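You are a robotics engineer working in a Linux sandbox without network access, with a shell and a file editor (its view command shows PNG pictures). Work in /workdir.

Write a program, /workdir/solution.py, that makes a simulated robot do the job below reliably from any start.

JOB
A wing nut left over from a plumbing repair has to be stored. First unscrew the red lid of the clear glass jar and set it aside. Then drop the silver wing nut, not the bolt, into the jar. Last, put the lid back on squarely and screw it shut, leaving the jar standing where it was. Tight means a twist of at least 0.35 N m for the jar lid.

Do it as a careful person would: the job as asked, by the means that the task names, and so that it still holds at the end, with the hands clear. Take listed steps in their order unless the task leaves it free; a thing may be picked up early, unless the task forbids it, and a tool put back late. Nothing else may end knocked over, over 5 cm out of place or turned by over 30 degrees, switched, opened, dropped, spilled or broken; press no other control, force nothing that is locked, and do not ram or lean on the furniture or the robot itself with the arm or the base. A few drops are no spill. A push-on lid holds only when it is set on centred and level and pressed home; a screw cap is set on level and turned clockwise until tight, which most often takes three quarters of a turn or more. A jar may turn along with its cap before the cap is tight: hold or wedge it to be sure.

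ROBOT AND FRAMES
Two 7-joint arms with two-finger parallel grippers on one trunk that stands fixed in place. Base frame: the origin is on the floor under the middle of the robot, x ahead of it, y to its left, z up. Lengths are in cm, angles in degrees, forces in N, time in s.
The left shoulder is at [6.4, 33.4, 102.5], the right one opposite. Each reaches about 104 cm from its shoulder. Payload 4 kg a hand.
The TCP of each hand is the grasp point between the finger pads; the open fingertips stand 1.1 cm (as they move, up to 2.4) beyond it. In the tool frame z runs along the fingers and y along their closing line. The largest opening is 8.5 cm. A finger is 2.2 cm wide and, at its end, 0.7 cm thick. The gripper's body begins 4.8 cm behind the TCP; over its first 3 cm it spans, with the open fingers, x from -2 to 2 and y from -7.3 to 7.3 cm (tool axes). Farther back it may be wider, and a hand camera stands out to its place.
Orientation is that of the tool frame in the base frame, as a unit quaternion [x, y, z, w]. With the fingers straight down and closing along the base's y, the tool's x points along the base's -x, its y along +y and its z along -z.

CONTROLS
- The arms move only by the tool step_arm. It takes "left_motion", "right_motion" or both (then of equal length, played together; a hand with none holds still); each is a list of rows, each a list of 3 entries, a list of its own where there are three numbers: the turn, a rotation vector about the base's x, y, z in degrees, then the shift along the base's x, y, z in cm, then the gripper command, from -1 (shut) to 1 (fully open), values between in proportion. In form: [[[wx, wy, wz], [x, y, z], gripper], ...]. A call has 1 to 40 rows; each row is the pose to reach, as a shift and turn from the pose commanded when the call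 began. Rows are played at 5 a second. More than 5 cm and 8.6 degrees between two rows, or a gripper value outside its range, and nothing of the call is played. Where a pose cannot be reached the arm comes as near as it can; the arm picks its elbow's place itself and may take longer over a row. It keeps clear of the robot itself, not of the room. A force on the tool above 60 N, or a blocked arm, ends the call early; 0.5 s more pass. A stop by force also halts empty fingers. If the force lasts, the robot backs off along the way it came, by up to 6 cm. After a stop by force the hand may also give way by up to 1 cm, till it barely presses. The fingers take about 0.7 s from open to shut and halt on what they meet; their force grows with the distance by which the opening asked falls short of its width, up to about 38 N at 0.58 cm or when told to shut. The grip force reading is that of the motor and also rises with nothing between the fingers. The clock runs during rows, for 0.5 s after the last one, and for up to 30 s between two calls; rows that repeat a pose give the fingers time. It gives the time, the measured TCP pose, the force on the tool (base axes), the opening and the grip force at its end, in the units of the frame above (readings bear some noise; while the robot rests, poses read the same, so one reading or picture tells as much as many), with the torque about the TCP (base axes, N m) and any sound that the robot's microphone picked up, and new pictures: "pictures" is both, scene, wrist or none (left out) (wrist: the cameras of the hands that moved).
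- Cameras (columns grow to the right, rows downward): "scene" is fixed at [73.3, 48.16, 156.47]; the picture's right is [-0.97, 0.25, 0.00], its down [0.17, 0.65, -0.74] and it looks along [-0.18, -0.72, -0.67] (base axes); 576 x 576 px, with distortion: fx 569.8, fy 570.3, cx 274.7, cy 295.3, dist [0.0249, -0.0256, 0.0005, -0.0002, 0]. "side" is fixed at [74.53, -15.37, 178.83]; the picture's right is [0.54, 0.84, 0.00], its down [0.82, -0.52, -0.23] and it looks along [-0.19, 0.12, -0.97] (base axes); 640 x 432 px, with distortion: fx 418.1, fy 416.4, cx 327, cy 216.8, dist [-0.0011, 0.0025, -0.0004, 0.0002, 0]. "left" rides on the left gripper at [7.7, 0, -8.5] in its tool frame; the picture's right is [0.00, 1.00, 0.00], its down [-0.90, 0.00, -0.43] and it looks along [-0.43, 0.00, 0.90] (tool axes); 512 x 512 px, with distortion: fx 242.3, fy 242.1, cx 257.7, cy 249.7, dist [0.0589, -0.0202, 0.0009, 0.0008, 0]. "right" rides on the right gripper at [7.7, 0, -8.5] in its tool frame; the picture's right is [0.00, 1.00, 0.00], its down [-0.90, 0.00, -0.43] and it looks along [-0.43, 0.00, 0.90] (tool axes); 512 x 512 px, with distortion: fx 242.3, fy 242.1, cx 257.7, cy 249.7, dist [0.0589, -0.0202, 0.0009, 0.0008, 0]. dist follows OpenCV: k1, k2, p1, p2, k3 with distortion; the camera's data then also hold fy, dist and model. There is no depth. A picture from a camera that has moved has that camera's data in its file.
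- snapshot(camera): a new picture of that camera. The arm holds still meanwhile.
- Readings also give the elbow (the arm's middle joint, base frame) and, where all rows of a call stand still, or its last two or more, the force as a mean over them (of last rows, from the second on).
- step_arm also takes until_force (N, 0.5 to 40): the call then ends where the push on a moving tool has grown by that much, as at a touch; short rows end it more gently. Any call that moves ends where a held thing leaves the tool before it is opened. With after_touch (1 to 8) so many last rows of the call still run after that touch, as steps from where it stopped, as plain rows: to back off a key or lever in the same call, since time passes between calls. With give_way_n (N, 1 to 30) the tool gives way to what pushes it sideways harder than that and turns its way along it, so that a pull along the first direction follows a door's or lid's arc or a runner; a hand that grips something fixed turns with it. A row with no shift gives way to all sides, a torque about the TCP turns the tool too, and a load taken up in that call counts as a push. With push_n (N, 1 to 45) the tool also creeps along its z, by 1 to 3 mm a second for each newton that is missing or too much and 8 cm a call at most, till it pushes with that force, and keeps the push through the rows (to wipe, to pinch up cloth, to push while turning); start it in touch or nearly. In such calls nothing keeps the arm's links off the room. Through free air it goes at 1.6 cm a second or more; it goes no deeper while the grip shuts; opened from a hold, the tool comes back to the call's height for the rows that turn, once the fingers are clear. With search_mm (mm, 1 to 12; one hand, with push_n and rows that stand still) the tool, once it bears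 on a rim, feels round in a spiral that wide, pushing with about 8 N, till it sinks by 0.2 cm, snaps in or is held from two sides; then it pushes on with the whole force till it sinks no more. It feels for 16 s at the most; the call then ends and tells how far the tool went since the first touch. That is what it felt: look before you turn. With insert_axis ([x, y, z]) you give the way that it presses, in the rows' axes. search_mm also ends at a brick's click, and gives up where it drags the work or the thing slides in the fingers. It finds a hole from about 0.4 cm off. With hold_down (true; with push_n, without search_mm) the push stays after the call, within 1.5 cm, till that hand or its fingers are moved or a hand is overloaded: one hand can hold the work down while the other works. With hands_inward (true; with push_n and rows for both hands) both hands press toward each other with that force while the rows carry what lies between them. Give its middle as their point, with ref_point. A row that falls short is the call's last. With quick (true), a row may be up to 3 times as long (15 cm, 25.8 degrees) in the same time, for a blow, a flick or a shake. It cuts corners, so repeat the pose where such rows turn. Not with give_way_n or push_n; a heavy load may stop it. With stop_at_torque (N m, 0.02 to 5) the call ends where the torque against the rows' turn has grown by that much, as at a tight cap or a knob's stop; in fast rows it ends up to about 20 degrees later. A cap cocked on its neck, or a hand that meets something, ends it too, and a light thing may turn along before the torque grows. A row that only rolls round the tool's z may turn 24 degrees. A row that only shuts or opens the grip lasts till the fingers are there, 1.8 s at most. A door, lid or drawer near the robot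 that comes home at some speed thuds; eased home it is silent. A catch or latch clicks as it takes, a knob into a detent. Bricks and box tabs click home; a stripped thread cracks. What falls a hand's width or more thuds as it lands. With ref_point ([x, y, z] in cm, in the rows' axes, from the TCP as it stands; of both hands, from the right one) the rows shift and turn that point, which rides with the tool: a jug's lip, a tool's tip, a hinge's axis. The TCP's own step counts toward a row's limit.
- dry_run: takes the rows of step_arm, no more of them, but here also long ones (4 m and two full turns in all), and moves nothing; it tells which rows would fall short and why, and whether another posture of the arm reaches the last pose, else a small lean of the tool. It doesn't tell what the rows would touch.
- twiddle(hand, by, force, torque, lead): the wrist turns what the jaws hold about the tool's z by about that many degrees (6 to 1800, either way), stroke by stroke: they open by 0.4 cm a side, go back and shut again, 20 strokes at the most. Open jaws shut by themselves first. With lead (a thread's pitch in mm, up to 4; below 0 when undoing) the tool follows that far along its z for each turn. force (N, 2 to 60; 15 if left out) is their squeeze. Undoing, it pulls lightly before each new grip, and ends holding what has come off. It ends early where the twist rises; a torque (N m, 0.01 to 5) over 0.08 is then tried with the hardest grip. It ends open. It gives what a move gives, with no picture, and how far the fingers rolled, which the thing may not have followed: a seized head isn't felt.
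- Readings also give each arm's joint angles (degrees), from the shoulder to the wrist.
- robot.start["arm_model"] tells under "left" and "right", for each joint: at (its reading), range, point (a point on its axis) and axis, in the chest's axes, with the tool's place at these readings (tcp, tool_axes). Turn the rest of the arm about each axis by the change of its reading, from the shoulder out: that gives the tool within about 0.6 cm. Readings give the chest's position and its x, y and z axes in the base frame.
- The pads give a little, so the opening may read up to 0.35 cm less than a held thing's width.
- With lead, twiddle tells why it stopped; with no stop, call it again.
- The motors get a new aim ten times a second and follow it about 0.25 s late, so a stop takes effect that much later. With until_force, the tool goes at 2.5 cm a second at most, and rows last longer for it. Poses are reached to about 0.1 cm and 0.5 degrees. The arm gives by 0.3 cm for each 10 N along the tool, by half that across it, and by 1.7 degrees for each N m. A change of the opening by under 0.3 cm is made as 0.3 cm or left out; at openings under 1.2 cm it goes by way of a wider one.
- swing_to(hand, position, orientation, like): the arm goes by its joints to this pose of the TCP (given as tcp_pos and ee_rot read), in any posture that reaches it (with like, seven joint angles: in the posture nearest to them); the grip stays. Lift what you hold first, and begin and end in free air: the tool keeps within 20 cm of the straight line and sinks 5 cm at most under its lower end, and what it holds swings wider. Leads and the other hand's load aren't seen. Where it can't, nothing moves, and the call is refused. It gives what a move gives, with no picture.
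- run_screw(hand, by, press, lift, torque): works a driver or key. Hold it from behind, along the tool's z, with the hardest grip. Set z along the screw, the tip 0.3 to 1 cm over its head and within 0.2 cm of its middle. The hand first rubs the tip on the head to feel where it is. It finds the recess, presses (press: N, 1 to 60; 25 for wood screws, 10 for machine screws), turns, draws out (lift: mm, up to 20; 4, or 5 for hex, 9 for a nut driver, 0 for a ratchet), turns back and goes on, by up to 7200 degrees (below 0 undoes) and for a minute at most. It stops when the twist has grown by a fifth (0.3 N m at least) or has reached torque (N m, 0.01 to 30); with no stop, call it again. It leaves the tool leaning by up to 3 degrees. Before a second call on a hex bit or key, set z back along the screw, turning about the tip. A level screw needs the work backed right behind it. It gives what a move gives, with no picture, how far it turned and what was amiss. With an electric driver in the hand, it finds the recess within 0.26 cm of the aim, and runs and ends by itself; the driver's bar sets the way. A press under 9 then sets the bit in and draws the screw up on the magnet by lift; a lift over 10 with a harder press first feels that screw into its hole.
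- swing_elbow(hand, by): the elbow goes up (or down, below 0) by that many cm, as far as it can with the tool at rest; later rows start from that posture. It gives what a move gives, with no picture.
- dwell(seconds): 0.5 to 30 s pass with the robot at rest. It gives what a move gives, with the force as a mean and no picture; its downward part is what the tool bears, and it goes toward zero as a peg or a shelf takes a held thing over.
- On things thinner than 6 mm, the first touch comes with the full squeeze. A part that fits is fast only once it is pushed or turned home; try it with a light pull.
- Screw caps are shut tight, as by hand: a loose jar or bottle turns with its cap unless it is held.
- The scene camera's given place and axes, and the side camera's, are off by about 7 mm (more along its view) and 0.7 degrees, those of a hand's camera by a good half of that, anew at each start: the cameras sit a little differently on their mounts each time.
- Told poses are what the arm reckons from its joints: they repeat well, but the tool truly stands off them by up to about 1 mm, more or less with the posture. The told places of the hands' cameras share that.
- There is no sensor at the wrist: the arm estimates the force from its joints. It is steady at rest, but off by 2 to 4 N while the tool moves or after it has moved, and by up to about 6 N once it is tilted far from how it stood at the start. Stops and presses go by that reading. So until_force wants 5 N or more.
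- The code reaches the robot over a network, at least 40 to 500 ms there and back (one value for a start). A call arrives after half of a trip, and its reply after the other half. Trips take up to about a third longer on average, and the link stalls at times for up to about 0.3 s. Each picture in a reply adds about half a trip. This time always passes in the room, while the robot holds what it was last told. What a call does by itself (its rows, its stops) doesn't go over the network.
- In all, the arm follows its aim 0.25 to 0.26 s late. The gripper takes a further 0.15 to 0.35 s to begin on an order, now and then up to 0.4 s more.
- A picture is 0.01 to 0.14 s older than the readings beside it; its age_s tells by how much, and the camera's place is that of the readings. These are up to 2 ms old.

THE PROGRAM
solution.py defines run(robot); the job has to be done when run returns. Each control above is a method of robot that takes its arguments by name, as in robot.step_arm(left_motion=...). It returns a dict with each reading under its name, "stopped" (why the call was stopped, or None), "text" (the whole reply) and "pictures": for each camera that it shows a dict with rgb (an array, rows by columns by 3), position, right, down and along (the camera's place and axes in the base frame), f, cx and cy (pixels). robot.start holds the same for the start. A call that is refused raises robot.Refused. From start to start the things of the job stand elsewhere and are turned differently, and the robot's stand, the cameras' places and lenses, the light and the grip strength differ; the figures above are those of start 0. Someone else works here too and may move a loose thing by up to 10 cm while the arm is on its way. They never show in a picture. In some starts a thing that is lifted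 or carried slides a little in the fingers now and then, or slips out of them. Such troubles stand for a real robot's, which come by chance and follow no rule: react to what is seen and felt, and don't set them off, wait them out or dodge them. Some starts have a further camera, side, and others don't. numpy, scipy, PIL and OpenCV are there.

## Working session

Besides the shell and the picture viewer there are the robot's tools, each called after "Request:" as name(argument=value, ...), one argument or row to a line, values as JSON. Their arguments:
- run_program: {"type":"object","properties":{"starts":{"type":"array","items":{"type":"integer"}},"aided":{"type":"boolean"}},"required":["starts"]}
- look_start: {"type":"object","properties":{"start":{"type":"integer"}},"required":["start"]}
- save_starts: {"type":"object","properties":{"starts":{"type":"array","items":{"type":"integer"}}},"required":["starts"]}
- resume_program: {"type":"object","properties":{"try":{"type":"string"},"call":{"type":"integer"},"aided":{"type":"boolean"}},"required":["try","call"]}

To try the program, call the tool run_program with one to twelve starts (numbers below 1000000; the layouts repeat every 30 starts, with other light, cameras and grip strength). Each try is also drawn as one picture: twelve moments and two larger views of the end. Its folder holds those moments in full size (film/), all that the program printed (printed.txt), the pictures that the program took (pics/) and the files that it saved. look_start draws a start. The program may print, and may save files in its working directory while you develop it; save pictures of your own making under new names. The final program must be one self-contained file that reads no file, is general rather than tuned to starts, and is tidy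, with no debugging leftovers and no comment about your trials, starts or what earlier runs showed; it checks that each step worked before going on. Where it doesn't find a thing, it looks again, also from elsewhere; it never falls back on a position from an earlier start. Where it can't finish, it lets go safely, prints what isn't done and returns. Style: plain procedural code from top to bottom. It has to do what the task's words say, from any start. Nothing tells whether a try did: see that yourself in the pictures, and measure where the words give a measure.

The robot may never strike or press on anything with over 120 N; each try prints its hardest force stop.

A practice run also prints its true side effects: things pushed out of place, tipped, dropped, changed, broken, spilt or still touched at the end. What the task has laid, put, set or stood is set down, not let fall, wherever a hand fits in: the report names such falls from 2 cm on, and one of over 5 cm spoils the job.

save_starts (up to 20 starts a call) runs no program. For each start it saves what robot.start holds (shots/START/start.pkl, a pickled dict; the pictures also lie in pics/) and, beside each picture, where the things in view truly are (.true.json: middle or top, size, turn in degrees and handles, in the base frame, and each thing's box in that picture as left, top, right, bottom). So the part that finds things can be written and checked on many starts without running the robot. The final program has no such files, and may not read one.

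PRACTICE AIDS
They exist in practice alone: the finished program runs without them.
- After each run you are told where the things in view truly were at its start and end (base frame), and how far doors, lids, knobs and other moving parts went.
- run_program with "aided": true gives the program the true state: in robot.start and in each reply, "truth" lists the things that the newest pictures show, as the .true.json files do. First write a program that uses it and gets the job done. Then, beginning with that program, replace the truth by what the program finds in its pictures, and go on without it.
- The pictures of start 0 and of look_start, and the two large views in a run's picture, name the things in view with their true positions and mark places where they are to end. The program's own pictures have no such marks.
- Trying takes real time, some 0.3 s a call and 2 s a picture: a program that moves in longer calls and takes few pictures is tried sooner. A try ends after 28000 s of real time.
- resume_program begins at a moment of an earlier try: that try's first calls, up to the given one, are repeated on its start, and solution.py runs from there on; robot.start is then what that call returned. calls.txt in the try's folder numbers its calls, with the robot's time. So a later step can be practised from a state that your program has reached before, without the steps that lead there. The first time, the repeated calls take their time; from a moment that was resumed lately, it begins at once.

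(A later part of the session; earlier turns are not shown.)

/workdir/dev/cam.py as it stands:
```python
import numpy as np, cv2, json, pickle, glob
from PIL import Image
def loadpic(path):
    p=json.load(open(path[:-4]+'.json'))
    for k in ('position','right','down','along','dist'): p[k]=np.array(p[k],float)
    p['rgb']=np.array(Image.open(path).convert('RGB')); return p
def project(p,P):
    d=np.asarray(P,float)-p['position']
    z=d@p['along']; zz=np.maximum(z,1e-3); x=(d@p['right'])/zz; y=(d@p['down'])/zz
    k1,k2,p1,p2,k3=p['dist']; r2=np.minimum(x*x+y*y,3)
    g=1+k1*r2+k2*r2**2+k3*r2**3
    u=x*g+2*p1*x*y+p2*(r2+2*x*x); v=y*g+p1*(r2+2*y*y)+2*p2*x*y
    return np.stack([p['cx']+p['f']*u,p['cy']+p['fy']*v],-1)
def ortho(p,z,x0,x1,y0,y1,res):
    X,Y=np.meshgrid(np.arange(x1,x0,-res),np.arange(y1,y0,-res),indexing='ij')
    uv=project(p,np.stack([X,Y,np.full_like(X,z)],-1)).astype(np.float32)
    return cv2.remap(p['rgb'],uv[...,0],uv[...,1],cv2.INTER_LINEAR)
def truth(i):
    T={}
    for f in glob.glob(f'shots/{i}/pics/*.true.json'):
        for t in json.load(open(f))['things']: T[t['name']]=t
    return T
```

```bash
cd /workdir && cat src/f_move.py src/g_jar.py
```

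```text
# ---------------------------------------------------------------- moving and looking

def pose(hand):
    reading = state["reading"]
    return np.array(reading[hand + "_tcp_pos"], float), Rotation.from_quat(reading[hand + "_ee_rot"])


def opening(hand):
    return state["reading"][hand + "_opening"]


def look(robot, hand):
    arms = np.vstack([arm_balls(side, *pose(side), opening(side)) for side in SHOULDER])
    shot = robot.snapshot(camera=hand)
    if "truth" in shot: log("      truth", hand, [(t["name"][-3:], t["centre"], t.get("yaw"), t.get("tilt")) for t in shot["truth"] if t["name"] in ("glass jar", "jar lid", "wing nut")])  # DEV
    return dict(shot["pictures"][hand], camera=hand, arms=arms)


def wait(robot, seconds=0.5):
    state["reading"] = robot.dwell(seconds=seconds)


def play(robot, hand, rows, **options):
    state["reading"] = robot.step_arm(**{hand + "_motion": rows}, **options)
    return state["reading"]["stopped"]


def move(robot, hand, position, rotation=None, step=3.0, turn=8.0, **options):
    """Go straight to a pose; tells whether the hand got there without a stop."""
    start, start_rotation = pose(hand)
    shift = position - start
    spin = np.zeros(3) if rotation is None else (rotation * start_rotation.inv()).as_rotvec(degrees=True)
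    count = int(np.clip(np.ceil(max(np.linalg.norm(shift) / step, np.linalg.norm(spin) / turn)), 1, 40))
    rows = [[(spin * part).tolist(), (shift * part).tolist(), state["grip"][hand]]
            for part in np.arange(1, count + 1) / count]
    stopped = play(robot, hand, rows, **options)
    r = state["reading"]; log("   move", hand, position, "miss", pose(hand)[0] - position, "F", r[hand + "_ft_force"], "Tz", r["left_torque"][2], r["right_torque"][2], "op", opening(hand), "J", np.round(r[hand + "_joint angles"]).astype(int), stopped or "", [l for l in r["text"].split("\n") if not l.startswith(("left", "right", "chest", "time", "truth"))] or "")  # DEV
    return not stopped and np.linalg.norm(pose(hand)[0] - position) < 0.8


def set_fingers(robot, hand, width):
    """Open or shut the fingers; gives the opening that they end at."""
    state["grip"][hand] = float(np.clip(2 * width / FULL_OPENING - 1, -1, 1))
    play(robot, hand, [[[0, 0, 0], [0, 0, 0], state["grip"][hand]]] * 2)
    log("   fingers", hand, width, opening(hand), state["reading"][hand + "_gripper_force"])  # DEV
    return opening(hand)


def swing(robot, hand, position, rotation, like):
    state["reading"] = robot.swing_to(hand=hand, position=position.tolist(), orientation=rotation.as_quat().tolist(),
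                                      like=like)
    log("   swing", hand, pose(hand)[0], np.round(state["reading"][hand + "_joint angles"]), state["reading"]["stopped"])  # DEV


def left_obstacles(but=None):
    return np.vstack([clutter(but), jar_balls(world["jar"]), arm_balls("right", *pose("right"), opening("right"))])


def travel(robot, position, rotation, load=NO_BALLS):
    """Take the left hand up, across and down to a pose, by the lowest way that is clear."""
    start, obstacles = pose("left"), left_obstacles()

    def gap(step):
        return room(arm_balls("left", *step, opening("left"), load), obstacles)

    ways = []
    lowest = max(start[0][2], position[2])
    for height in np.arange(lowest, max(world["table"] + 27, lowest + 1), 3.0):
        way = [(np.r_[end[:2], height], turn) for end, turn in (start, (position, rotation))]
        way = [(place, leaned(place, turn)) for place, turn in way]
        least = min(gap(step) for step in between(*way, 4 + int(apart(start[0], position) / 2)))
        ways.append((min(least, 2.5), -height, way))
        if least >= 2.5:
            break
    least, _, (rise, cross) = max(ways, key=lambda entry: entry[:2])
    log("   travel gap", least, "height", rise[0][2])  # DEV
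    if rise[0][2] > start[0][2] + 0.3:
        move(robot, "left", *rise)
    if cross[0][2] > position[2] + 0.3 and not move(robot, "left", *cross):
        return False
    return move(robot, "left", position, rotation)


def look_down_on(robot, place, height):
    """Picture from the left camera straight above a place, with the TCP this high over the top."""
    obstacles, outward = left_obstacles(), bearing(place - SHOULDER["left"])
    views = []
    for turn in range(-90, 91, 30):
        for tilt in range(15, 56, 10):
            for back, up in ((0, 0), (3, 0), (0, 6), (7, 6)):
                rotation = frame(outward + turn, tilt)
                position = place - rotation.apply(CAMERA_PLACE) - back * heading(outward)
                position[2] = world["table"] + height + up
                cost = lack(spare_reach("left", position, rotation), 1.5, 0) + abs(tilt - 22) / 40 + abs(turn) / 90
                views.append((cost + back / 4 + up / 6, (position, rotation)))
    view = cheapest(views, lambda *view: lack(room(arm_balls("left", *view), obstacles), 4, 1))[1]
    if view is not None:
        travel(robot, *view)
    return look(robot, "left")


def at_rest(robot, measure):
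    """Measure a place until two answers in a row agree; None if the thing isn't seen or keeps moving."""
    last = measure()
    for _ in range(10):
        if last is None:
            break
        wait(robot)
        now = measure()
        if now is not None and apart(now, last) < 0.1:
            return now
        last = now
    return None


def orbit(robot, hand, centre, turns):
    """Pictures of a point from the present pose swung round it by each of the turns."""
    position, rotation = pose(hand)
    pictures = []
    for turn in turns:
        place, swung = centre + turn.apply(position - centre), turn * rotation
        move(robot, hand, place, leaned(place, swung) if hand == "left" else swung)
        pictures.append(look(robot, hand))
    return pictures


# ---------------------------------------------------------------- finding things

def survey(robot):
    """Find the jar, the top that it stands on and what else lies there."""
    views = [([56, 4, 112], frame(-8, 38)), ([56, -2, 110], frame(-22, 52)), ([50, 12, 108], frame(-10, 18)),
             ([52, 16, 112], frame(10, 45))]
    swing(robot, "left", np.array(views[0][0], float), views[0][1], [32, 16, 0, 74, 9, 55, -24])
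    for position, rotation in views:
        move(robot, "left", np.array(position, float), rotation)
        first = look(robot, "left")
        lid = spot_lid(first)
        if lid is not None:
            break
    else:
        return False
    low, high = find_top([first], lid - UP * CLOSED_HEIGHT)
    position = np.array([np.clip(low[0] + 4, 46, 68), np.clip((high[1] + lid[1]) / 2, -3, 25), lid[2] + 17])
    move(robot, "left", position, leaned(position, frame(-5, 30)))
    pictures = [first, look(robot, "left")]
    fit = fit_red(pictures, lid, (3, 3, 0.01)) or fit_red(pictures[:1], lid, (3, 3, 0.01))
    foot = (fit[0] if fit else lid) - UP * CLOSED_HEIGHT
    world.update(jar=foot, table=foot[2])
    world["low"], world["high"] = find_top(pictures, foot)
    world["brush"] = np.vstack([find_brush(picture) for picture in pictures])
    for picture in pictures:
        note_parts(picture)
    for place in search_places():
        if world["parts"] and world["parts"][0]["promise"] > 0.33:
            break
        note_parts(look_down_on(robot, place, 20))
    log("survey jar", foot, "top", world["low"], world["high"], "parts", [(p["at"][:2].round(1), round(float(p["promise"]), 2)) for p in world["parts"]])  # DEV
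    if not world["parts"]:
        return False
    world["nut"] = world["parts"][0]["at"]
    return True


def search_places():
    return [np.array([world["low"][0] + x, world["high"][1] - y, world["table"]]) for y in (11, 30, 46) for x in (8, 24)]


def find_jar(picture):
    """Foot of the jar, by its lid or, when it is open, by the red collar on its neck; None if it isn't seen."""
    if world["open"]:
        fit = fit_red([picture], world["jar"] + UP * COLLAR_LEVEL, radius=COLLAR_RADIUS, height=0)
        return fit and fit[0] - UP * COLLAR_LEVEL
    for guess in (spot_lid(picture, world["table"] + CLOSED_HEIGHT), world["jar"] + UP * CLOSED_HEIGHT):
        fit = guess is not None and fit_red([picture], guess, (3, 0.02 if picture["camera"] in state["true"] else 1, 0.01))
        if fit:
            return np.r_[fit[0][:2], world["table"]]
    return None


def see_jar(robot, hand):
    """Update the jar's place from a hand's camera; gives how far off it was, or infinity if it isn't seen at rest."""
    foot = at_rest(robot, lambda: find_jar(look(robot, hand)))
    log("see_jar", hand, foot, state.get("fit"))  # DEV
    if foot is None:
        return np.inf
    foot, world["jar"] = world["jar"], np.r_[foot[:2], world["table"]]
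    return apart(foot, world["jar"])


def set_table(height):
    world["table"] = height
    world["jar"] = np.r_[world["jar"][:2], height]


# ---------------------------------------------------------------- holding and carrying the jar

def park_left(robot):
    position = np.array([min(world["low"][0], 48.0), 30.0, world["table"] + 26])
    return travel(robot, position, frame(0, 15))


def raise_right(robot):
    """Open the right hand and lift it off the jar."""
    set_fingers(robot, "right", FULL_OPENING)
    state["holding"] = False
    position = pose("right")[0]
    move(robot, "right", np.r_[position[:2], max(position[2], world["table"] + HOLD_HEIGHT + 12)], step=2.0)


def calibrate_right(robot, azimuth):
    """Find how the right camera sits on its mount, and the height of the top, by looking at the lid from three sides."""
    top, start = world["jar"] + UP * CLOSED_HEIGHT, pose("right")
    turns = [about(heading(azimuth), -28), about(heading(azimuth), 28), about(UP, -15 if azimuth > -25 else 15),
             Rotation.identity()]
    first = look(robot, "right")
    pictures = orbit(robot, "right", top, turns)
    before, after = find_jar(first), find_jar(pictures[-1])
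    if before is None or after is None or apart(before, after) > 0.25:
        return False
    fit = fit_red(pictures, top, (3, 1.5, 0.01), calibrate="right")
    log("calibrate right", fit and fit[0], state["fit"])  # DEV
    if fit:
        state["true"].add("right")
        world["jar"] = fit[0] - UP * CLOSED_HEIGHT
        set_table(world["jar"][2])
    return bool(fit)


def close_on_jar(robot):
    """Shut the right hand, which stands open round the jar."""
    foot = find_jar(look(robot, "right"))
    log("close_on_jar", foot, pose("right")[0], state.get("fit"))  # DEV
    if foot is None or apart(foot, pose("right")[0]) > 1.5:
        return False
    world["jar"] = np.r_[foot[:2], world["table"]]
    move(robot, "right", *hold_pose(world["jar"], world["side"]), step=0.5)
    state["holding"] = abs(set_fingers(robot, "right", 0) - 2 * JAR_RADIUS) < 0.55
    return state["holding"]


def take_jar(robot):
    """Lower the open right hand over the jar and grip it low on its wall."""
    for _ in range(8):
        raise_right(robot)
        cost, side = min((hold_cost(world["jar"], side), side) for side in range(-60, 61, 5))
        log("take_jar side", side, cost)  # DEV
        position, rotation = hold_pose(world["jar"], side)
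        move(robot, "right", position + 12 * UP - 4 * heading(side), rotation)
        off = see_jar(robot, "right")
        if np.isinf(off):
            move(robot, "right", position + 22 * UP - 6 * heading(side), frame(side, HOLD_TILT - 5))
            if np.isinf(see_jar(robot, "right")):
                look_down_on(robot, world["jar"], 26)
                see_jar(robot, "left")
                park_left(robot)
        if off > 2 or not ("right" in state["true"] or calibrate_right(robot, side)):
            continue
        move(robot, "right", world["jar"] + UP * (HOLD_HEIGHT + 8), rotation)
        if see_jar(robot, "right") > 1.0:
            continue
        move(robot, "right", world["jar"] + UP * (HOLD_HEIGHT + 7), rotation)
        world["side"] = side
        if move(robot, "right", *hold_pose(world["jar"], side), step=0.5, until_force=9) and close_on_jar(robot):
            return True
    return False


def bring_jar(robot, goal, side):
    """Carry the jar low over the top to a place, stand it there and take a fresh hold of it."""
    for attempt in range(5):
        if not (state["holding"] or take_jar(robot)):
            return False
        if apart(world["jar"], goal) < 1.0 and (attempt or abs(side - world["side"]) < 5):
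            return True
        lift = carry_lift(world["jar"], world["side"], goal, side) or BRUSH_HEIGHT + 1.5
        position, rotation = hold_pose(np.r_[goal[:2], world["table"]], side)
        log("bring_jar", goal, side, lift)  # DEV
        if move(robot, "right", pose("right")[0] + UP * lift, step=0.7):
            move(robot, "right", position + UP * lift, rotation, step=1.5, turn=4.0)
        reached, rotation = pose("right")
        world.update(jar=np.r_[reached[:2], world["table"]], side=bearing(rotation.apply(UP)))
        move(robot, "right", world["jar"] + UP * (HOLD_HEIGHT - 0.5), step=0.3, until_force=6)
        set_fingers(robot, "right", FULL_OPENING)
        state["holding"] = False
        close_on_jar(robot)
    return False


def make_room(robot):
    """Have the jar stand, held, where the left hand can work on it and on the nut."""
    if not (state["holding"] or take_jar(robot)):
        return False
    spot = choose_work_spot(world["jar"], world["side"])
    log("work spot", spot, state["work_cost"])  # DEV
    return spot is not None and bring_jar(robot, *spot)


def hold_jar(robot):
    park_left(robot)
    swing(robot, "right", np.array([62.0, -15.0, world["table"] + 32]), frame(25, HOLD_TILT), [12, 14, 0, 130, 15, -42, -10])
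    if not take_jar(robot):
        return False
    world["home"] = (world["jar"], world["side"])
    return make_room(robot)


def return_jar(robot):
    park_left(robot)
    if not bring_jar(robot, *world["home"]):
        return False
    raise_right(robot)
    return see_jar(robot, "right") < 2
```

```bash
cd /workdir && cat src/h_lid.py src/i_nut.py src/j_run.py; cat dev/build.sh dev/show.sh
```

```text
# ---------------------------------------------------------------- taking the lid off and putting it on

def holds_lid():
    return abs(opening("left") - 2 * LID_RADIUS + 0.1) < 0.45 and state["grip"]["left"] < 0


def lid_load():
    return lid_balls(UP * (LID_GRIP + LID_HEIGHT))


def hover_over_jar(robot, load=NO_BALLS):
    position = world["jar"] + UP * (CLOSED_HEIGHT + 5.5)
    return travel(robot, position, leaned(position, frame(world["side"])), load)


def calibrate_left(robot):
    """Feel how high the lid stands, then find how the left camera sits on its mount by looking from three sides."""
    hover_over_jar(robot)
    if np.isinf(see_jar(robot, "left")):
        return False
    set_fingers(robot, "left", 0)
    touch = world["jar"] + UP * (CLOSED_HEIGHT + fingertip(0))
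    move(robot, "left", touch + 1.5 * UP, leaned(touch + 1.5 * UP, frame(world["side"])))
    if move(robot, "left", touch - 1.5 * UP, step=0.2, until_force=6):
        return False
    position, rotation = pose("left")
    set_table((position + rotation.apply([0, 0, fingertip(0)]))[2] - CLOSED_HEIGHT)
    log("touch table", world["table"])  # DEV
    top = world["jar"] + UP * CLOSED_HEIGHT
    move(robot, "left", top + 5.5 * UP, frame(world["side"]))
    set_fingers(robot, "left", FULL_OPENING)
    pictures = orbit(robot, "left", top, [about(UP, angle) for angle in (45, 0, -45)])
    fit = fit_red(pictures, top, calibrate="left")
    log("calibrate left", fit and fit[0], state["fit"])  # DEV
    if fit:
        state["true"].add("left")
        world["jar"] = np.r_[fit[0][:2], world["table"]]
    return bool(fit)


def grip_lid(robot, top, yaw):
    """Turn the open fingers to a yaw round the lid on the jar, and shut them."""
    set_fingers(robot, "left", 7.6)
    move(robot, "left", top + UP * LID_GRIP, frame(yaw), turn=8.0)
    set_fingers(robot, "left", 0)
    return holds_lid()


def unscrew(robot):
    """Turn the lid by quarter turns until it lifts off."""
    top, side = world["jar"] + UP * CLOSED_HEIGHT, world["side"]
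    move(robot, "left", top + UP * (LID_GRIP + 2), frame(side - STROKE / 2))
    if not move(robot, "left", top + UP * LID_GRIP, step=0.4, until_force=8):
        return False
    for stroke in range(1, 15):
        if not grip_lid(robot, top, side - STROKE / 2):
            return False
        top = top + UP * THREAD_PITCH * STROKE / 360 * (stroke <= 5)
        move(robot, "left", top + UP * LID_GRIP, frame(side + STROKE / 2), turn=5.0 if stroke == 1 else 7.5)
        if stroke >= 4:
            if move(robot, "left", top + UP * (LID_GRIP + 1.5), step=0.25, until_force=9) and holds_lid():
                world["open"] = True
                return True
            move(robot, "left", top + UP * LID_GRIP, step=0.5)
    return False


def open_jar(robot):
    return any(calibrate_left(robot) for _ in range(3)) and unscrew(robot)


def set_lid_aside(robot):
    cost, choice = choose_lid_spot(world["jar"], world["side"], free_spots(LID_HEIGHT + 1, LID_RADIUS))
    log("lid spot", cost, choice)  # DEV
    if choice is None:
        return False
    position, rotation = choice[0] + UP * (LID_HEIGHT + LID_GRIP), frame(choice[1])
    travel(robot, position + 2.5 * UP, rotation, lid_load())
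    move(robot, "left", position - 0.8 * UP, rotation, step=0.3, until_force=6)
    set_fingers(robot, "left", FULL_OPENING)
    world["lid"] = np.r_[position[:2], world["table"] + LID_HEIGHT]
    move(robot, "left", position + 5 * UP, leaned(position + 5 * UP, rotation))
    return not np.isinf(see_lid(robot))


def find_lid(picture):
    """Middle of the lid's upper face as it lies on the top, or None."""
    for guess in (spot_lid(picture, world["table"] + LID_HEIGHT), world["lid"]):
        fit = guess is not None and fit_red([picture], guess)
        if fit:
            return fit[0]
    return None


def see_lid(robot):
    """Update the lid's place; gives how far off it was, or infinity if it isn't seen at rest."""
    top = at_rest(robot, lambda: find_lid(look(robot, "left")))
    log("see_lid", top, state.get("fit"))  # DEV
    if top is None:
        return np.inf
    top, world["lid"] = world["lid"], top
    return apart(top, world["lid"])


def take_lid(robot):
    """Pick the lid up from the top."""
    for _ in range(6):
        set_fingers(robot, "left", FULL_OPENING)
        cost, grip = choose_pinch(world["lid"], 2 * LID_RADIUS, FULL_OPENING, left_obstacles(world["lid"]))
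        log("take_lid", cost, grip)  # DEV
        if grip is None:
            return False
        position, rotation = pinch_pose(world["lid"], *grip, 2 * LID_RADIUS)
        travel(robot, position + 4 * UP, leaned(position + 4 * UP, rotation))
        if see_lid(robot) > 1.0:
            continue
        position, rotation = pinch_pose(world["lid"], *grip, 2 * LID_RADIUS)
        move(robot, "left", position + 2.5 * UP, rotation)
        if move(robot, "left", position, step=0.4, until_force=6):
            set_fingers(robot, "left", 0)
            state["lid in hand"] = (rotation.inv().apply(world["lid"] - position), rotation.inv().apply(UP))
        move(robot, "left", position + 3 * UP, step=1.0)
        if holds_lid():
            world["lid"] = None
            return True
    return False


def held_lid(robot):
    """Middle of the held lid's upper face and its axis, in the tool's frame; None if it isn't seen there."""
    position, rotation = pose("left")
    top, axis = state["lid in hand"]
    fit = fit_red([look(robot, "left")], position + rotation.apply(top), (0.5, 0.5, 6.0), rotation.apply(axis))
    log("held_lid", fit, state["fit"])  # DEV
    return fit and (rotation.inv().apply(fit[0] - position), rotation.inv().apply(fit[1]))


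def lid_over(top, yaw):
    """The left hand's pose that has the held lid level, with the middle of its upper face at top."""
    offset, axis = state["lid in hand"]
    rotation = frame(yaw)
    rotation = Rotation.align_vectors([UP], [rotation.apply(axis)])[0] * rotation
    return top - rotation.apply(offset), rotation


def put_lid_on(robot):
    """Set the held lid level on the neck, and let go of it."""
    top, yaw = world["jar"] + UP * CLOSED_HEIGHT, world["side"] + STROKE / 2
    position, rotation = lid_over(top + 3 * UP, yaw)
    travel(robot, position, leaned(position, rotation), lid_load())
    state["lid in hand"] = held_lid(robot) or state["lid in hand"]
    move(robot, "left", *lid_over(top + 1.8 * UP, yaw))
    move(robot, "left", *lid_over(top - 0.2 * UP, yaw), step=0.15, until_force=6)
    look(robot, "right")
    set_fingers(robot, "left", 7.6)
    look(robot, "right")
    return True


def twist():
    """The twist that the lid takes, by both hands' readings."""
    return (state["reading"]["left_torque"][2] - state["reading"]["right_torque"][2]) / 2


def screw_shut(robot):
    top, side = world["jar"] + UP * (CLOSED_HEIGHT + THREAD_PITCH), world["side"]
    for stroke in range(8):
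        grip_lid(robot, top, side + STROKE / 2)
        free = move(robot, "left", pose("left")[0], frame(side - STROKE / 2), turn=5.0, push_n=5, stop_at_torque=0.3)
        look(robot, "right")
        top = top - UP * THREAD_PITCH * STROKE / 360 * (stroke < 4)
        if not free:
            break
    log("stopped at yaw", bearing(pose("left")[1].apply([1, 0, 0])) - side, "stroke", stroke)  # DEV
    for _ in range(8):
        move(robot, "left", pose("left")[0], about(UP, -3) * pose("left")[1])
        log("twist", twist())  # DEV
    look(robot, "right")
    set_fingers(robot, "left", FULL_OPENING)
    hover_over_jar(robot)
    world["open"] = False
    return True


def close_jar(robot):
    hover_over_jar(robot)
    see_jar(robot, "left")
    return take_lid(robot) and put_lid_on(robot) and screw_shut(robot)


# ---------------------------------------------------------------- the nut

def holds_nut():
    return 0.5 < opening("left") < 2.2 and state["grip"]["left"] < -0.9


def spot_nut(picture):
    """Middle of the nut if this picture shows it closely enough to tell it from the bolt, or None."""
    note_parts(picture)
    camera = mount(picture)[0]
    for place in [world["nut"]] + [part["at"] for part in world["parts"]]:
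        hub = find_hub(picture, place) if apart(place, camera) < 18 else None
        if hub is not None:
            return hub
    return None


def find_nut(robot):
    """Look from straight above at the likely places in turn; gives the nut's wing bearing, or None."""
    places, visited = search_places(), []
    target = world["nut"]
    for _ in range(14):
        picture = look_down_on(robot, target, 11)
        hub = spot_nut(picture)
        log("find_nut", target, hub, state.get("hub"))  # DEV
        if hub is not None:
            world["nut"] = hub
            if apart(hub, target) < 2.0:
                return wing_direction(picture, hub)
            target = hub
            continue
        visited.append(target)
        left = [place for place in [part["at"] for part in world["parts"]] + places
                if all(apart(place, seen) > 3 for seen in visited)]
        if not left:
            break
        target = left[0]
    return None


def take_nut(robot):
    """Pinch the nut by its hub; tells whether the hand has it."""
    wings = find_nut(robot)
    if wings is None:
        return False
    nut = world["nut"]
    cost, grip = choose_pinch(nut, 1.2, NUT_OPENING, left_obstacles(nut), wings)
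    log("take_nut", nut, "wings", wings, cost, grip)  # DEV
    if cost >= 50:
        park_left(robot)
        make_room(robot)
        return False
    set_fingers(robot, "left", NUT_OPENING)
    position, rotation = pinch_pose(nut, *grip, 1.2)
    travel(robot, position + 4 * UP, leaned(position + 4 * UP, rotation))
    hub = at_rest(robot, lambda: spot_nut(look(robot, "left")))
    log("hover hub", hub, state.get("hub"))  # DEV
    if hub is not None:
        world["nut"] = hub
    if hub is None or apart(hub, nut) > 0.7:
        return False
    position, rotation = pinch_pose(hub, *grip, 1.2)
    move(robot, "left", position + 2.5 * UP, rotation)
    if move(robot, "left", position, step=0.4, until_force=6):
        set_fingers(robot, "left", 0)
        if not holds_nut():
            set_fingers(robot, "left", NUT_OPENING)
    move(robot, "left", position + 3 * UP, step=1.0)
    state["nut in hand"] = rotation.inv().apply(hub - position)
    return holds_nut()


def drop_nut(robot):
    """Dip the nut into the jar's neck and let it go; tells whether the hand had it till then."""
    rotation = frame(world["side"])
    position = world["jar"] + UP * (JAR_HEIGHT + fingertip(1.2) - 0.6) - rotation.apply([state["nut in hand"][0] / 2, 0, 0])
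    travel(robot, position + 3 * UP, leaned(position + 3 * UP, rotation), balls_at(UP * 2.0, 2.0))
    look(robot, "left")
    if not (holds_nut() and move(robot, "left", position, rotation, step=0.4, until_force=6) and holds_nut()):
        return False
    set_fingers(robot, "left", opening("left") + 0.8)
    wait(robot)
    hover_over_jar(robot)
    return True


def store_nut(robot):
    for _ in range(8):
        set_fingers(robot, "left", FULL_OPENING)
        if take_nut(robot) and drop_nut(robot):
            set_fingers(robot, "left", FULL_OPENING)
            look_down_on(robot, world["jar"], 15)
            world["parts"] = [part for part in world["parts"] if apart(part["at"], world["nut"]) > 1.5]
            return True
    return False


# ---------------------------------------------------------------- the job

def run(robot):
    state.update(reading=robot.start, grip={"left": 1.0, "right": 1.0}, holding=False, true=set(),
                 correction={"left": np.zeros(6), "right": np.zeros(6)})
    world.update(lid=None, open=False, parts=[], brush=NO_BALLS)
    steps = [(survey, "find the jar and the nut"), (hold_jar, "take hold of the jar"), (open_jar, "unscrew the lid"),
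             (set_lid_aside, "set the lid aside"), (store_nut, "drop the nut into the jar"),
             (close_jar, "screw the lid back on"), (return_jar, "stand the jar where it was")]
    for index, (step, name) in enumerate(steps):
        log("STEP", name)  # DEV
        if not step(robot):
            print("Not done:", "; ".join(name for _, name in steps[index:]))
            return
    print("Done: the nut is in the jar, and the jar is shut and in its place.")
#!/bin/bash
# usage: build.sh [dev_main.py]   (no argument: the final program)
cd /workdir
if [ "$1" = final ]; then cat src/*.py | grep -v '# DEV' > solution.py
elif [ -n "$1" ]; then cat src/*.py "$1" > solution.py
else cat src/*.py > solution.py; fi
python3 -m py_compile solution.py && wc -l solution.py
#!/bin/bash
# show.sh RUNDIR [from-pattern [to-pattern]]  (no moves)
f=/workdir/runs/$1/log.txt
sed -e 's/array(//g; s/np.float64//g; s/  */ /g' $f | awk -v a="${2:-STEP}" -v b="${3:-NEVER}" '$0~a{p=1} p&&$0~b{exit} p' | awk '!/truth/{print; next} {t=$0; sub(/^[0-9.]+ /,"",t); if(t!=l)print; l=t}' | cut -c1-${W:-210}
```

```bash
cd /workdir && W=260 dev/show.sh 013_start0 'STEP drop' | grep -v fingers | sed -e 's/ J \[[^]]*\]//' | cut -c1-230
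```

```text
152.7 STEP drop the nut into the jar
154.3 travel gap 2.5 height 91.05
155.4 move left [66.23 -2.18 91.05] miss [-0.01 0.05 0.05] F [1.6, 0.3, -0.8] Tz 0.16 1.03 op 8.52 
157.2 move left [ 66.54 -10.85 91.05] miss [0.03 0.03 0.01] F [-0.1, -1.4, 0.4] Tz 0.15 1.03 op 8.52 
157.2 truth left [('jar', [63.4, 10.1, 84.9], 164.0, 0), ('nut', [69.1, -12.9, 81.0], 167.0, 0), ('lid', [66.1, -2.1, 80.7], 45.0, 0)]
157.2 find_nut [ 69.27 -12.85 80.63] [ 69.17 -12.9 80.95] (1.19, 0.31)
157.2 take_nut [ 69.17 -12.9 80.95] wings 168.0 0.75 ((-26.416498155688693), 20)
159.3 travel gap 2.5 height 91.04
160.5 move left [ 68.81 -12.73 91.04] miss [ 0.03 -0.02 0.01] F [1.1, 0.5, -0.8] Tz -0.04 1.02 op 4.52 
161.7 move left [ 68.81 -12.73 86.98] miss [-0.01 -0. 0.04] F [0.6, -1.7, -0.4] Tz 0.15 1.06 op 4.52 
163.3 hover hub [ 69.17 -12.95 80.95] (1.39, 0.46)
164.8 move left [ 68.81 -12.78 85.48] miss [ 0.02 -0.06 0.02] F [0.3, -0.9, -2.1] Tz 0.04 1.04 op 4.52 
167.1 move left [ 68.81 -12.78 82.98] miss [-0. 0.02 -0.1 ] F [0.8, -1.0, 0.6] Tz 0.18 1.03 op 4.52 
170.4 move left [ 68.81 -12.78 85.98] miss [-0.04 0.03 0.05] F [0.6, 0.0, -2.1] Tz -0.01 1.03 op 1.24 
170.4 travel gap 2.5 height 100.65
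172.2 move left [ 68.77 -12.75 100.65] miss [-0.02 0.04 -0.17] F [0.6, -2.2, 0.5] Tz 0.13 1.04 op 1.24 
174.7 move left [ 63.63 10.11 100.65] miss [ 0.06 -0.04 0.09] F [3.1, -0.9, -0.2] Tz -0.04 1.01 op 1.24 
176.0 move left [63.63 10.11 94.65] miss [-0.06 -0.05 0.09] F [0.4, 0.2, 0.2] Tz 0.15 1.03 op 1.24 
176.0 truth left [('jar', [63.4, 10.1, 84.9], 164.0, 0), ('nut', [63.3, 10.0, 92.7], -166.0, 20), ('lid', [66.1, -2.1, 80.7], 45.0, 0)]
178.7 move left [63.63 10.11 91.65] miss [ 0.02 0.03 -0.04] F [0.2, -0.7, 0.4] Tz 0.13 1.03 op 1.24 
181.5 travel gap 2.5 height 98.65
182.9 move left [63.64 10.15 98.65] miss [-0.02 0.06 0.02] F [2.1, -1.4, -0.9] Tz 0.08 1.01 op 2.04 
183.8 move left [63.47 10.06 98.65] miss [ 0.01 -0.08 0.03] F [2.0, -0.8, 0.9] Tz -0.04 1.0 op 2.04 
185.0 move left [63.47 10.06 95.65] miss [-0.04 0.06 -0.06] F [0.9, -1.2, 1.7] Tz 0.06 1.02 op 2.04 
186.9 travel gap 2.5 height 98.65
188.0 move left [63.49 10.1 98.65] miss [ 0.03 -0.03 -0.06] F [1.8, -0.7, 0.0] Tz 0.09 1.0 op 8.48 
192.3 move left [64.75 13.2 98.65] miss [0.05 0. 0.08] F [1.9, -1.0, -0.8] Tz 0.04 1.04 op 8.48 
193.5 move left [64.75 13.2 95.05] miss [-0.06 0.07 -0.04] F [1.3, -1.4, -0.1] Tz 0.0 1.03 op 8.48 
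193.5 truth left [('jar', [63.4, 10.1, 84.9], 164.0, 0), ('nut', [61.8, 10.8, 80.9], -118.0, 114), ('lid', [66.1, -2.1, 80.7], 45.0, 0)]
193.5 STEP screw the lid back on
193.5 travel gap 2.5 height 98.65
195.2 move left [64.69 13.27 98.65] miss [ 0. -0.06 0.02] F [1.8, -0.1, -1.6] Tz -0.09 1.02 op 8.48 
199.3 move left [63.47 10.06 98.65] miss [0.07 0.02 0.04] F [0.6, -0.9, -1.3] Tz 0.02 1.03 op 8.48 
200.4 move left [63.47 10.06 95.65] miss [-0.11 0.01 -0.03] F [0.5, -0.8, 1.2] Tz 0.11 1.02 op 8.48 
202.0 see_jar left [63.49 10.03 80.05] ([ 0.02, -0.03, 0. , 0. , 0. , 0.13]), [(72, 72)])
203.5 take_lid 0.18 ((-30.729861260182535), 5)
203.5 travel gap 2.5 height 95.61
205.5 move left [66.07 -2.07 95.61] miss [ 0. -0.06 -0.01] F [0.9, 0.4, 0.2] Tz 0.01 1.01 op 8.48 
207.4 move left [66.07 -2.07 86.24] miss [ 0.01 0.07 -0.07] F [0.4, -1.8, 0.3] Tz 0.14 1.04 op 8.48 
209.0 see_lid [66.03 -2.08 81.54] ([-0.06, 0.04, -0.01, -0. , -0. , -1.06]), [(55, 72)])
210.3 move left [65.99 -2.06 84.74] miss [ 0.04 -0.09 0.08] F [-0.2, -2.0, 1.5] Tz -0.03 1.01 op 8.48 
212.4 move left [65.99 -2.06 82.24] miss [-0.03 0.05 -0.06] F [0.7, -2.0, 2.4] Tz 0.12 1.04 op 8.48 
216.2 move left [65.99 -2.06 85.24] miss [-0.01 0.04 0. ] F [0.5, -1.5, -1.6] Tz -0.15 1.02 op 6.04 
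216.2 travel gap 2.5 height 96.85
217.9 move left [65.98 -2.02 96.85] miss [-0.04 0. 0.07] F [1.8, 0.2, 0.3] Tz 0.11 0.99 op 6.04 
221.0 move left [63.47 9.99 96.85] miss [ 0.06 -0.04 -0.06] F [2.5, -2.2, -0.1] Tz 0.14 1.0 op 6.04 
222.1 move left [63.47 9.99 93.85] miss [-0.04 0.02 -0.02] F [0.8, 0.1, -0.3] Tz 0.05 1.01 op 6.04 
222.1 truth left [('jar', [63.4, 10.1, 84.9], 164.0, 0), ('nut', [61.8, 10.8, 80.9], -118.0, 114), ('lid', [63.5, 10.2, 92.4], 136.0, 0)]
222.1 held_lid ([63.45850362, 10.06906571, 93.05611616]), [-0.00363853, 0.009419 , 0.99994902])) ([-0. , 0.02, -0.07, -0.6 , 0.31, -0. ]), [(56, 65)])
223.4 move left [63.47 9.96 92.72] miss [0.07 0.01 0.09] F [0.9, 0.3, 0.2] Tz 0.1 1.01 op 6.04 
226.1 move left [63.47 9.96 90.72] miss [ 0.01 -0.03 1.23] F [1.0, 0.8, 0.9] Tz 0.18 0.99 op 6.04 stopped in row 10 (left hand): the force on the tool changed by as much as was asked; the commanded pose now lies on the row's line,
226.1 truth right [('jar', [63.4, 10.1, 84.9], 164.0, 0), ('nut', [61.8, 10.8, 80.9], -118.0, 114), ('lid', [63.6, 10.1, 90.6], 136.0, 1)]
228.2 truth right [('jar', [63.4, 10.1, 84.9], 164.0, 0), ('nut', [61.8, 10.8, 80.9], -118.0, 114), ('lid', [63.4, 10.1, 89.7], 136.0, 0)]
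230.7 move left [63.49 10.03 90.95] miss [-0.07 -0.06 -0.03] F [-0.2, -0.2, -0.5] Tz 0.12 1.02 op 7.64 
238.0 move left [63.45 9.98 90.96] miss [ 0.01 0.1 -0.12] F [-0.4, 1.4, 5.3] Tz 0.16 0.81 op 6.04 
238.0 truth right [('jar', [63.5, 10.0, 84.9], 164.0, 0), ('nut', [61.9, 10.8, 80.9], -118.0, 114), ('lid', [63.5, 10.0, 89.6], 47.0, 0)]
243.4 move left [63.49 10.03 90.88] miss [ 0.04 -0.09 -0.32] F [0.2, 0.7, 0.6] Tz 0.04 0.71 op 7.6 
251.5 move left [63.52 9.96 90.57] miss [ 0. 0.07 -0.13] F [-3.5, 2.0, 6.9] Tz 0.17 0.62 op 6.12 
251.5 truth right [('jar', [63.5, 10.0, 84.9], 164.0, 0), ('nut', [62.0, 10.8, 80.9], -118.0, 114), ('lid', [63.5, 10.0, 89.5], -43.0, 0)]
257.4 move left [63.49 10.03 90.8 ] miss [ 0.03 -0.2 -0.31] F [2.0, -0.9, 1.2] Tz -0.08 0.68 op 7.6 
263.6 move left [63.51 9.9 90.5 ] miss [-0.01 0.11 -0.06] F [0.1, 0.2, 0.9] Tz -0.3 0.61 op 6.04 stopped in row 17 (left hand): the torque grew by the amount asked; the commanded pose is now the measured one ['stopped in row 17 (l
263.6 truth right [('jar', [63.6, 10.0, 84.9], 164.0, 0), ('nut', [62.0, 10.8, 80.9], -118.0, 114), ('lid', [63.6, 10.0, 89.4], -117.0, 0)]
263.6 stopped at yaw -29.03 stroke 2
264.8 move left [63.5 10.01 90.44] miss [ 0.01 -0.03 -0.01] F [1.3, -1.0, 0.7] Tz 0.41 -0.09 op 6.04 
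264.8 twist 0.25
265.8 move left [63.51 9.98 90.43] miss [0. 0. 0.] F [1.0, -0.7, 0.0] Tz 0.53 -0.13 op 6.04 
265.8 twist 0.33
266.7 move left [63.51 9.98 90.43] miss [0. 0. 0.] F [1.2, -0.9, 1.6] Tz 0.5 -0.2 op 6.04 
266.7 twist 0.35
267.6 move left [63.51 9.98 90.43] miss [ 0.01 0.01 -0.01] F [0.3, -1.7, 0.8] Tz 0.6 -0.29 op 6.04 
267.6 twist 0.44
268.5 move left [63.52 9.99 90.42] miss [0. 0.01 0. ] F [1.2, -0.4, 0.4] Tz 0.64 -0.31 op 6.04 
268.5 twist 0.48
269.5 move left [63.52 10. 90.42] miss [0. 0. 0.] F [0.5, -0.9, -0.5] Tz 0.73 -0.33 op 6.04 
269.5 twist 0.53
270.4 move left [63.52 10. 90.42] miss [ 0.01 0. -0.01] F [0.8, -1.6, 0.7] Tz 0.96 -0.36 op 6.04 
270.4 twist 0.66
271.4 move left [63.53 10. 90.41] miss [0.02 0.01 0. ] F [1.5, -2.3, 0.1] Tz 0.93 -0.37 op 6.04 
271.4 twist 0.65
271.4 truth right [('jar', [63.6, 9.9, 84.9], 159.0, 0), ('nut', [62.1, 10.9, 80.9], -123.0, 114), ('lid', [63.6, 9.9, 89.4], -139.0, 0)]
273.3 travel gap 2.5 height 101.65
274.8 move left [ 63.52 9.98 101.65] miss [-0.04 0. 0.01] F [1.7, -1.6, -1.3] Tz 0.08 0.53 op 8.52 
276.9 move left [ 63.49 10.03 101.65] miss [0.03 0.04 0.04] F [1.5, -1.7, -0.7] Tz 0.02 0.54 op 8.52 
278.3 move left [63.49 10.03 95.65] miss [ 0.01 -0.03 0.03] F [0.6, -1.5, 0.3] Tz -0.04 0.52 op 8.52 
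278.3 STEP stand the jar where it was
278.3 travel gap 2.5 height 106.05
280.0 move left [ 63.5 10. 106.05] miss [ 0.01 0.04 -0.05] F [1.6, -0.4, -0.5] Tz -0.04 0.53 op 8.52 
282.6 move left [ 48. 30. 106.05] miss [-0.11 -0.01 -0. ] F [1.4, -1.1, -2.3] Tz 0.09 0.55 op 8.52 
282.6 bring_jar [ 85.56 -13.3 79.82] 15 2.8
284.2 move right [63.82 10.07 87.77] miss [-0.03 0.01 0.06] F [0.3, -3.3, -2.3] Tz 0.1 0.79 op 7.12 
289.5 move right [ 85.56 -13.3 88.05] miss [ 0.08 -0.05 -0.12] F [-0.2, -3.2, -2.4] Tz 0.12 0.84 op 7.12 
292.4 move right [ 85.64 -13.35 84.75] miss [-0.05 0.04 0.21] F [1.4, -1.1, -1.0] Tz 0.09 0.54 op 7.12 
294.1 truth right [('jar', [85.4, -13.5, 84.9], 161.0, 0), ('nut', [83.9, -12.6, 80.9], -121.0, 114), ('lid', [85.4, -13.5, 89.4], -137.0, 0)]
294.1 close_on_jar None [ 85.58 -13.3 84.86] ([-0.26, 0.05, -0.05, 0. , 0. , -0.59]), [(27, 47)])
297.9 move right [ 85.58 -13.3 97.25] miss [-0.02 0.05 -0.02] F [-0.3, -2.6, -1.1] Tz 0.12 0.62 op 8.52 
297.9 take_jar side 15 0.0
299.0 move right [ 81.78 -14.39 97.25] miss [-0.01 -0.01 0.01] F [0.6, -0.4, -0.3] Tz 0.07 0.29 op 8.52 
300.6 see_jar right [ 85.31 -13.24 80.05] ([ 0.33, 0.06, -0. , 0. , -0. , -0.42]), [(72, 72)])
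302.1 move right [ 85.31 -13.24 93.25] miss [ 0.02 -0.02 0.03] F [0.9, -1.2, -0.1] Tz 0.08 0.54 op 8.52 
303.7 see_jar right [ 85.49 -13.22 80.05] ([ 0.25, 0.06, -0.02, -0. , 0. , -0.96]), [(56, 58)])
305.0 move right [ 85.49 -13.22 92.25] miss [0.04 0.04 0.09] F [0.1, -1.2, 0.4] Tz 0.09 0.55 op 8.52 
308.7 move right [ 85.49 -13.22 85.25] miss [ 0.02 -0.04 -0.11] F [2.0, -1.7, -1.1] Tz 0.08 0.73 op 8.52 
308.7 close_on_jar None [ 85.51 -13.26 85.14] ([-0.09, -0.02, -0.05, -0. , 0. , -0.62]), [(28, 47)])
312.4 move right [ 85.51 -13.26 97.25] miss [-0.04 0.02 0.01] F [0.8, -1.8, -3.3] Tz 0.08 0.69 op 8.52 
312.4 take_jar side 15 0.0
313.7 move right [ 81.62 -14.25 97.25] miss [-0.04 -0.01 0.13] F [1.1, -1.9, -2.3] Tz 0.09 0.73 op 8.52 
315.2 see_jar right [ 85.32 -13.24 80.05] ([ 0.33, 0.07, -0. , 0. , -0. , -0.44]), [(72, 72)])
316.7 move right [ 85.32 -13.24 93.25] miss [ 0.03 -0.02 -0.02] F [0.7, 0.2, -0.4] Tz 0.07 0.33 op 8.52 
318.3 see_jar right [ 85.5 -13.22 80.05] ([ 0.21, 0.06, -0.02, -0. , 0. , -0.93]), [(55, 55)])
319.6 move right [ 85.5 -13.22 92.25] miss [ 0.01 0.05 -0. ] F [-1.8, -1.8, 0.8] Tz 0.05 0.53 op 8.52 
323.3 move right [ 85.5 -13.22 85.25] miss [-0.01 0.02 0.01] F [1.6, -3.1, 0.3] Tz 0.05 1.0 op 8.52 
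323.3 close_on_jar [ 85.47 -13.18 80.05] [ 85.49 -13.2 85.26] ([-0.03, 0.05, -0.06, -0. , 0. , -0.83]), [(34, 48)])
324.6 move right [ 85.47 -13.18 85.25] miss [ 0.01 -0.05 -0.02] F [0.3, -2.3, 0.1] Tz 0.03 0.72 op 8.52 
330.4 move right [ 85.44 -13.23 97.25] miss [0.01 0.01 0.06] F [0.4, -2.0, -1.5] Tz 0.05 0.55 op 8.52 
330.4 truth right [('jar', [85.4, -13.3, 84.9], 161.0, 0), ('nut', [83.9, -12.5, 80.9], -120.0, 114), ('lid', [85.4, -13.3, 89.4], -137.0, 0)]
332.1 see_jar right [ 85.47 -13.11 80.05] ([-0. , 0.07, -0.01, 0. , 0. , -0.61]), [(47, 47)])
```

```bash
cd /workdir && ls runs/013_start0 | head -20; ls runs/013_start0/pics | wc -l; ls runs/013_start0/pics | tail -30 | grep png | tr '\n' ' '; cat runs/013_start0/printed.txt; grep -n truth runs/013_start0/log.txt | head -3 | cut -c1-250; tail -5 runs/013_start0/calls.txt | cut -c1-200; cat dev/mont.py; cat dev/off.py
```

```text
calls.txt
film
film.png
log.txt
pics
printed.txt
solution.py
106
183_right.png 193_right.png 205_right.png 210_right.png 212_right.png 214_right.png 216_right.png 219_right.png 224_right.png 226_right.png 228_right.png 230_right.png 233_right.png 239_right.png 241_right.png Done: the nut is in the jar, and the jar is shut and in its place.
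4:11.1       truth left [('jar', [85.2, -13.6, 84.9], 163.0, 0), ('nut', [69.1, -12.9, 81.0], 167.0, 0), ('lid', [85.2, -13.6, 89.4], 162.0, 0)]
6:12.9       truth left [('jar', [85.2, -13.6, 84.9], 163.0, 0), ('nut', [69.1, -12.9, 81.0], 167.0, 0), ('lid', [85.2, -13.6, 89.4], 162.0, 0)]
17:30.6       truth right [('jar', [85.2, -13.6, 84.9], 163.0, 0), ('nut', [69.1, -12.9, 81.0], 167.0, 0), ('lid', [85.2, -13.6, 89.4], 162.0, 0)]
201 328.3 s step_arm
202 330.4 s step_arm
203 330.7 s snapshot
204 332.1 s dwell
205 332.3 s snapshot
import sys
from PIL import Image, ImageDraw
def mont(paths,out,cols=4,w=None,labels=None):
    ims=[Image.open(p).convert('RGB') if isinstance(p,str) else Image.fromarray(p) for p in paths]
    if w: ims=[i.resize((w,int(i.height*w/i.width)),Image.LANCZOS) for i in ims]
    W=max(i.width for i in ims);H=max(i.height for i in ims)
    rows=(len(ims)+cols-1)//cols
    M=Image.new('RGB',(W*cols,H*rows))
    for k,i in enumerate(ims):
        M.paste(i,((k%cols)*W,(k//cols)*H))
        l=labels[k] if labels else (paths[k] if isinstance(paths[k],str) else str(k))
        ImageDraw.Draw(M).text(((k%cols)*W+3,(k//cols)*H+3),l[-45:],fill=(0,255,255))
    M.save(out)
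if __name__=='__main__':
    mont(sys.argv[4:],sys.argv[1],int(sys.argv[2]),int(sys.argv[3]) or None)
import sys; sys.path.insert(0,'/workdir/dev')
from cam import loadpic, truth; from mont import mont
import glob,json,pickle,time
np=__import__('numpy'); np.set_printoptions(precision=2,suppress=True,linewidth=200)
src=''.join(open(f).read() for f in sorted(glob.glob('/workdir/src/*.py')))
exec(compile(src,'sol','exec'))
def reset():
    state['correction']={'left':np.zeros(6),'right':np.zeros(6)}
def lp(f):
    p=loadpic(f); p['camera']=f[:-4].split('_')[-1]; return p
reset()
def rundir(i): return f'/workdir/runs/{"011" if i<10 else "012"}_start{i}'
def views(i): return [lp(f) for f in sorted(glob.glob(rundir(i)+'/pics/*_left.png'))[1:]]
BOLT=[(71.8,9),(72.4,9),(80,.6),(59.7,24),(75,17.4),(83.1,9),(87.9,19),(85.7,9),(80.1,9),(81.8,14),(80,13.8),(80,1.8),(77.8,24),(80,.9),(90,14),(80.9,9),(92.5,14),(80,5.1),(93.8,14),(80,-.1)]
MOVED={3:(56.4,.8,20),15:(59.9,10.1,-132),17:(64.3,-.7,47)}
def nut_truth(i):
    t=truth(i)['wing nut']; return np.array(t['centre'][:2]+[t['yaw']])
def covered(p,i,extra=True):
    ax=np.array([p['right'],p['down'],p['along']]); T=np.array([[0,1,0],[-.9,0,-.43],[-.43,0,.9]])
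    R=Rotation.from_matrix(ax.T@T); tcp=p['position']-R.apply([7.7,0,-8.5])
    Tr=truth(i); j=np.array(Tr['glass jar']['centre'])-[0,0,4.9]
    p['arms']=arm_balls('left',tcp,R); world['jar']=j; return p
TOPS=[(59,18),(59,18),(59,23),(49,33),(54,23),(59,18),(54,28),(59,18),(64,18),(54,23),(59,18),(59,23),(39,33),(59,23),(59,23),(54,18),(54,23),(59,18),(59,23),(59,23)]
def setworld(i):
    world.update(table=80.,lid=None,parts=[],brush=NO_BALLS,low=np.array([TOPS[i][0],TOPS[i][1]-66.]),high=np.array([TOPS[i][0]+42.,TOPS[i][1]]))
```

```bash
cd /workdir && ls runs/013_start0/pics/*.png | xargs -n1 basename | tr '\n' ' '; python3 dev/mont.py /tmp/m.png 4 384 $(ls runs/013_start0/pics/*.png | tail -24 | sed -n '1,16p')
```

```text
000_left.png 000_right.png 000_scene.png 000_side.png 004_left.png 006_left.png 015_right.png 018_right.png 019_right.png 021_right.png 023_right.png 026_right.png 028_right.png 031_right.png 033_right.png 037_right.png 046_right.png 053_left.png 055_left.png 064_left.png 066_left.png 069_left.png 103_left.png 105_left.png 109_left.png 114_left.png 116_left.png 125_left.png 138_left.png 142_left.png 144_left.png 149_left.png 151_left.png 160_left.png 164_right.png 166_right.png 172_right.png 178_right.png 183_right.png 193_right.png 205_right.png 210_right.png 212_right.png 214_right.png 216_right.png 219_right.png 224_right.png 226_right.png 228_right.png 230_right.png 233_right.png 239_right.png 241_right.png 
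```

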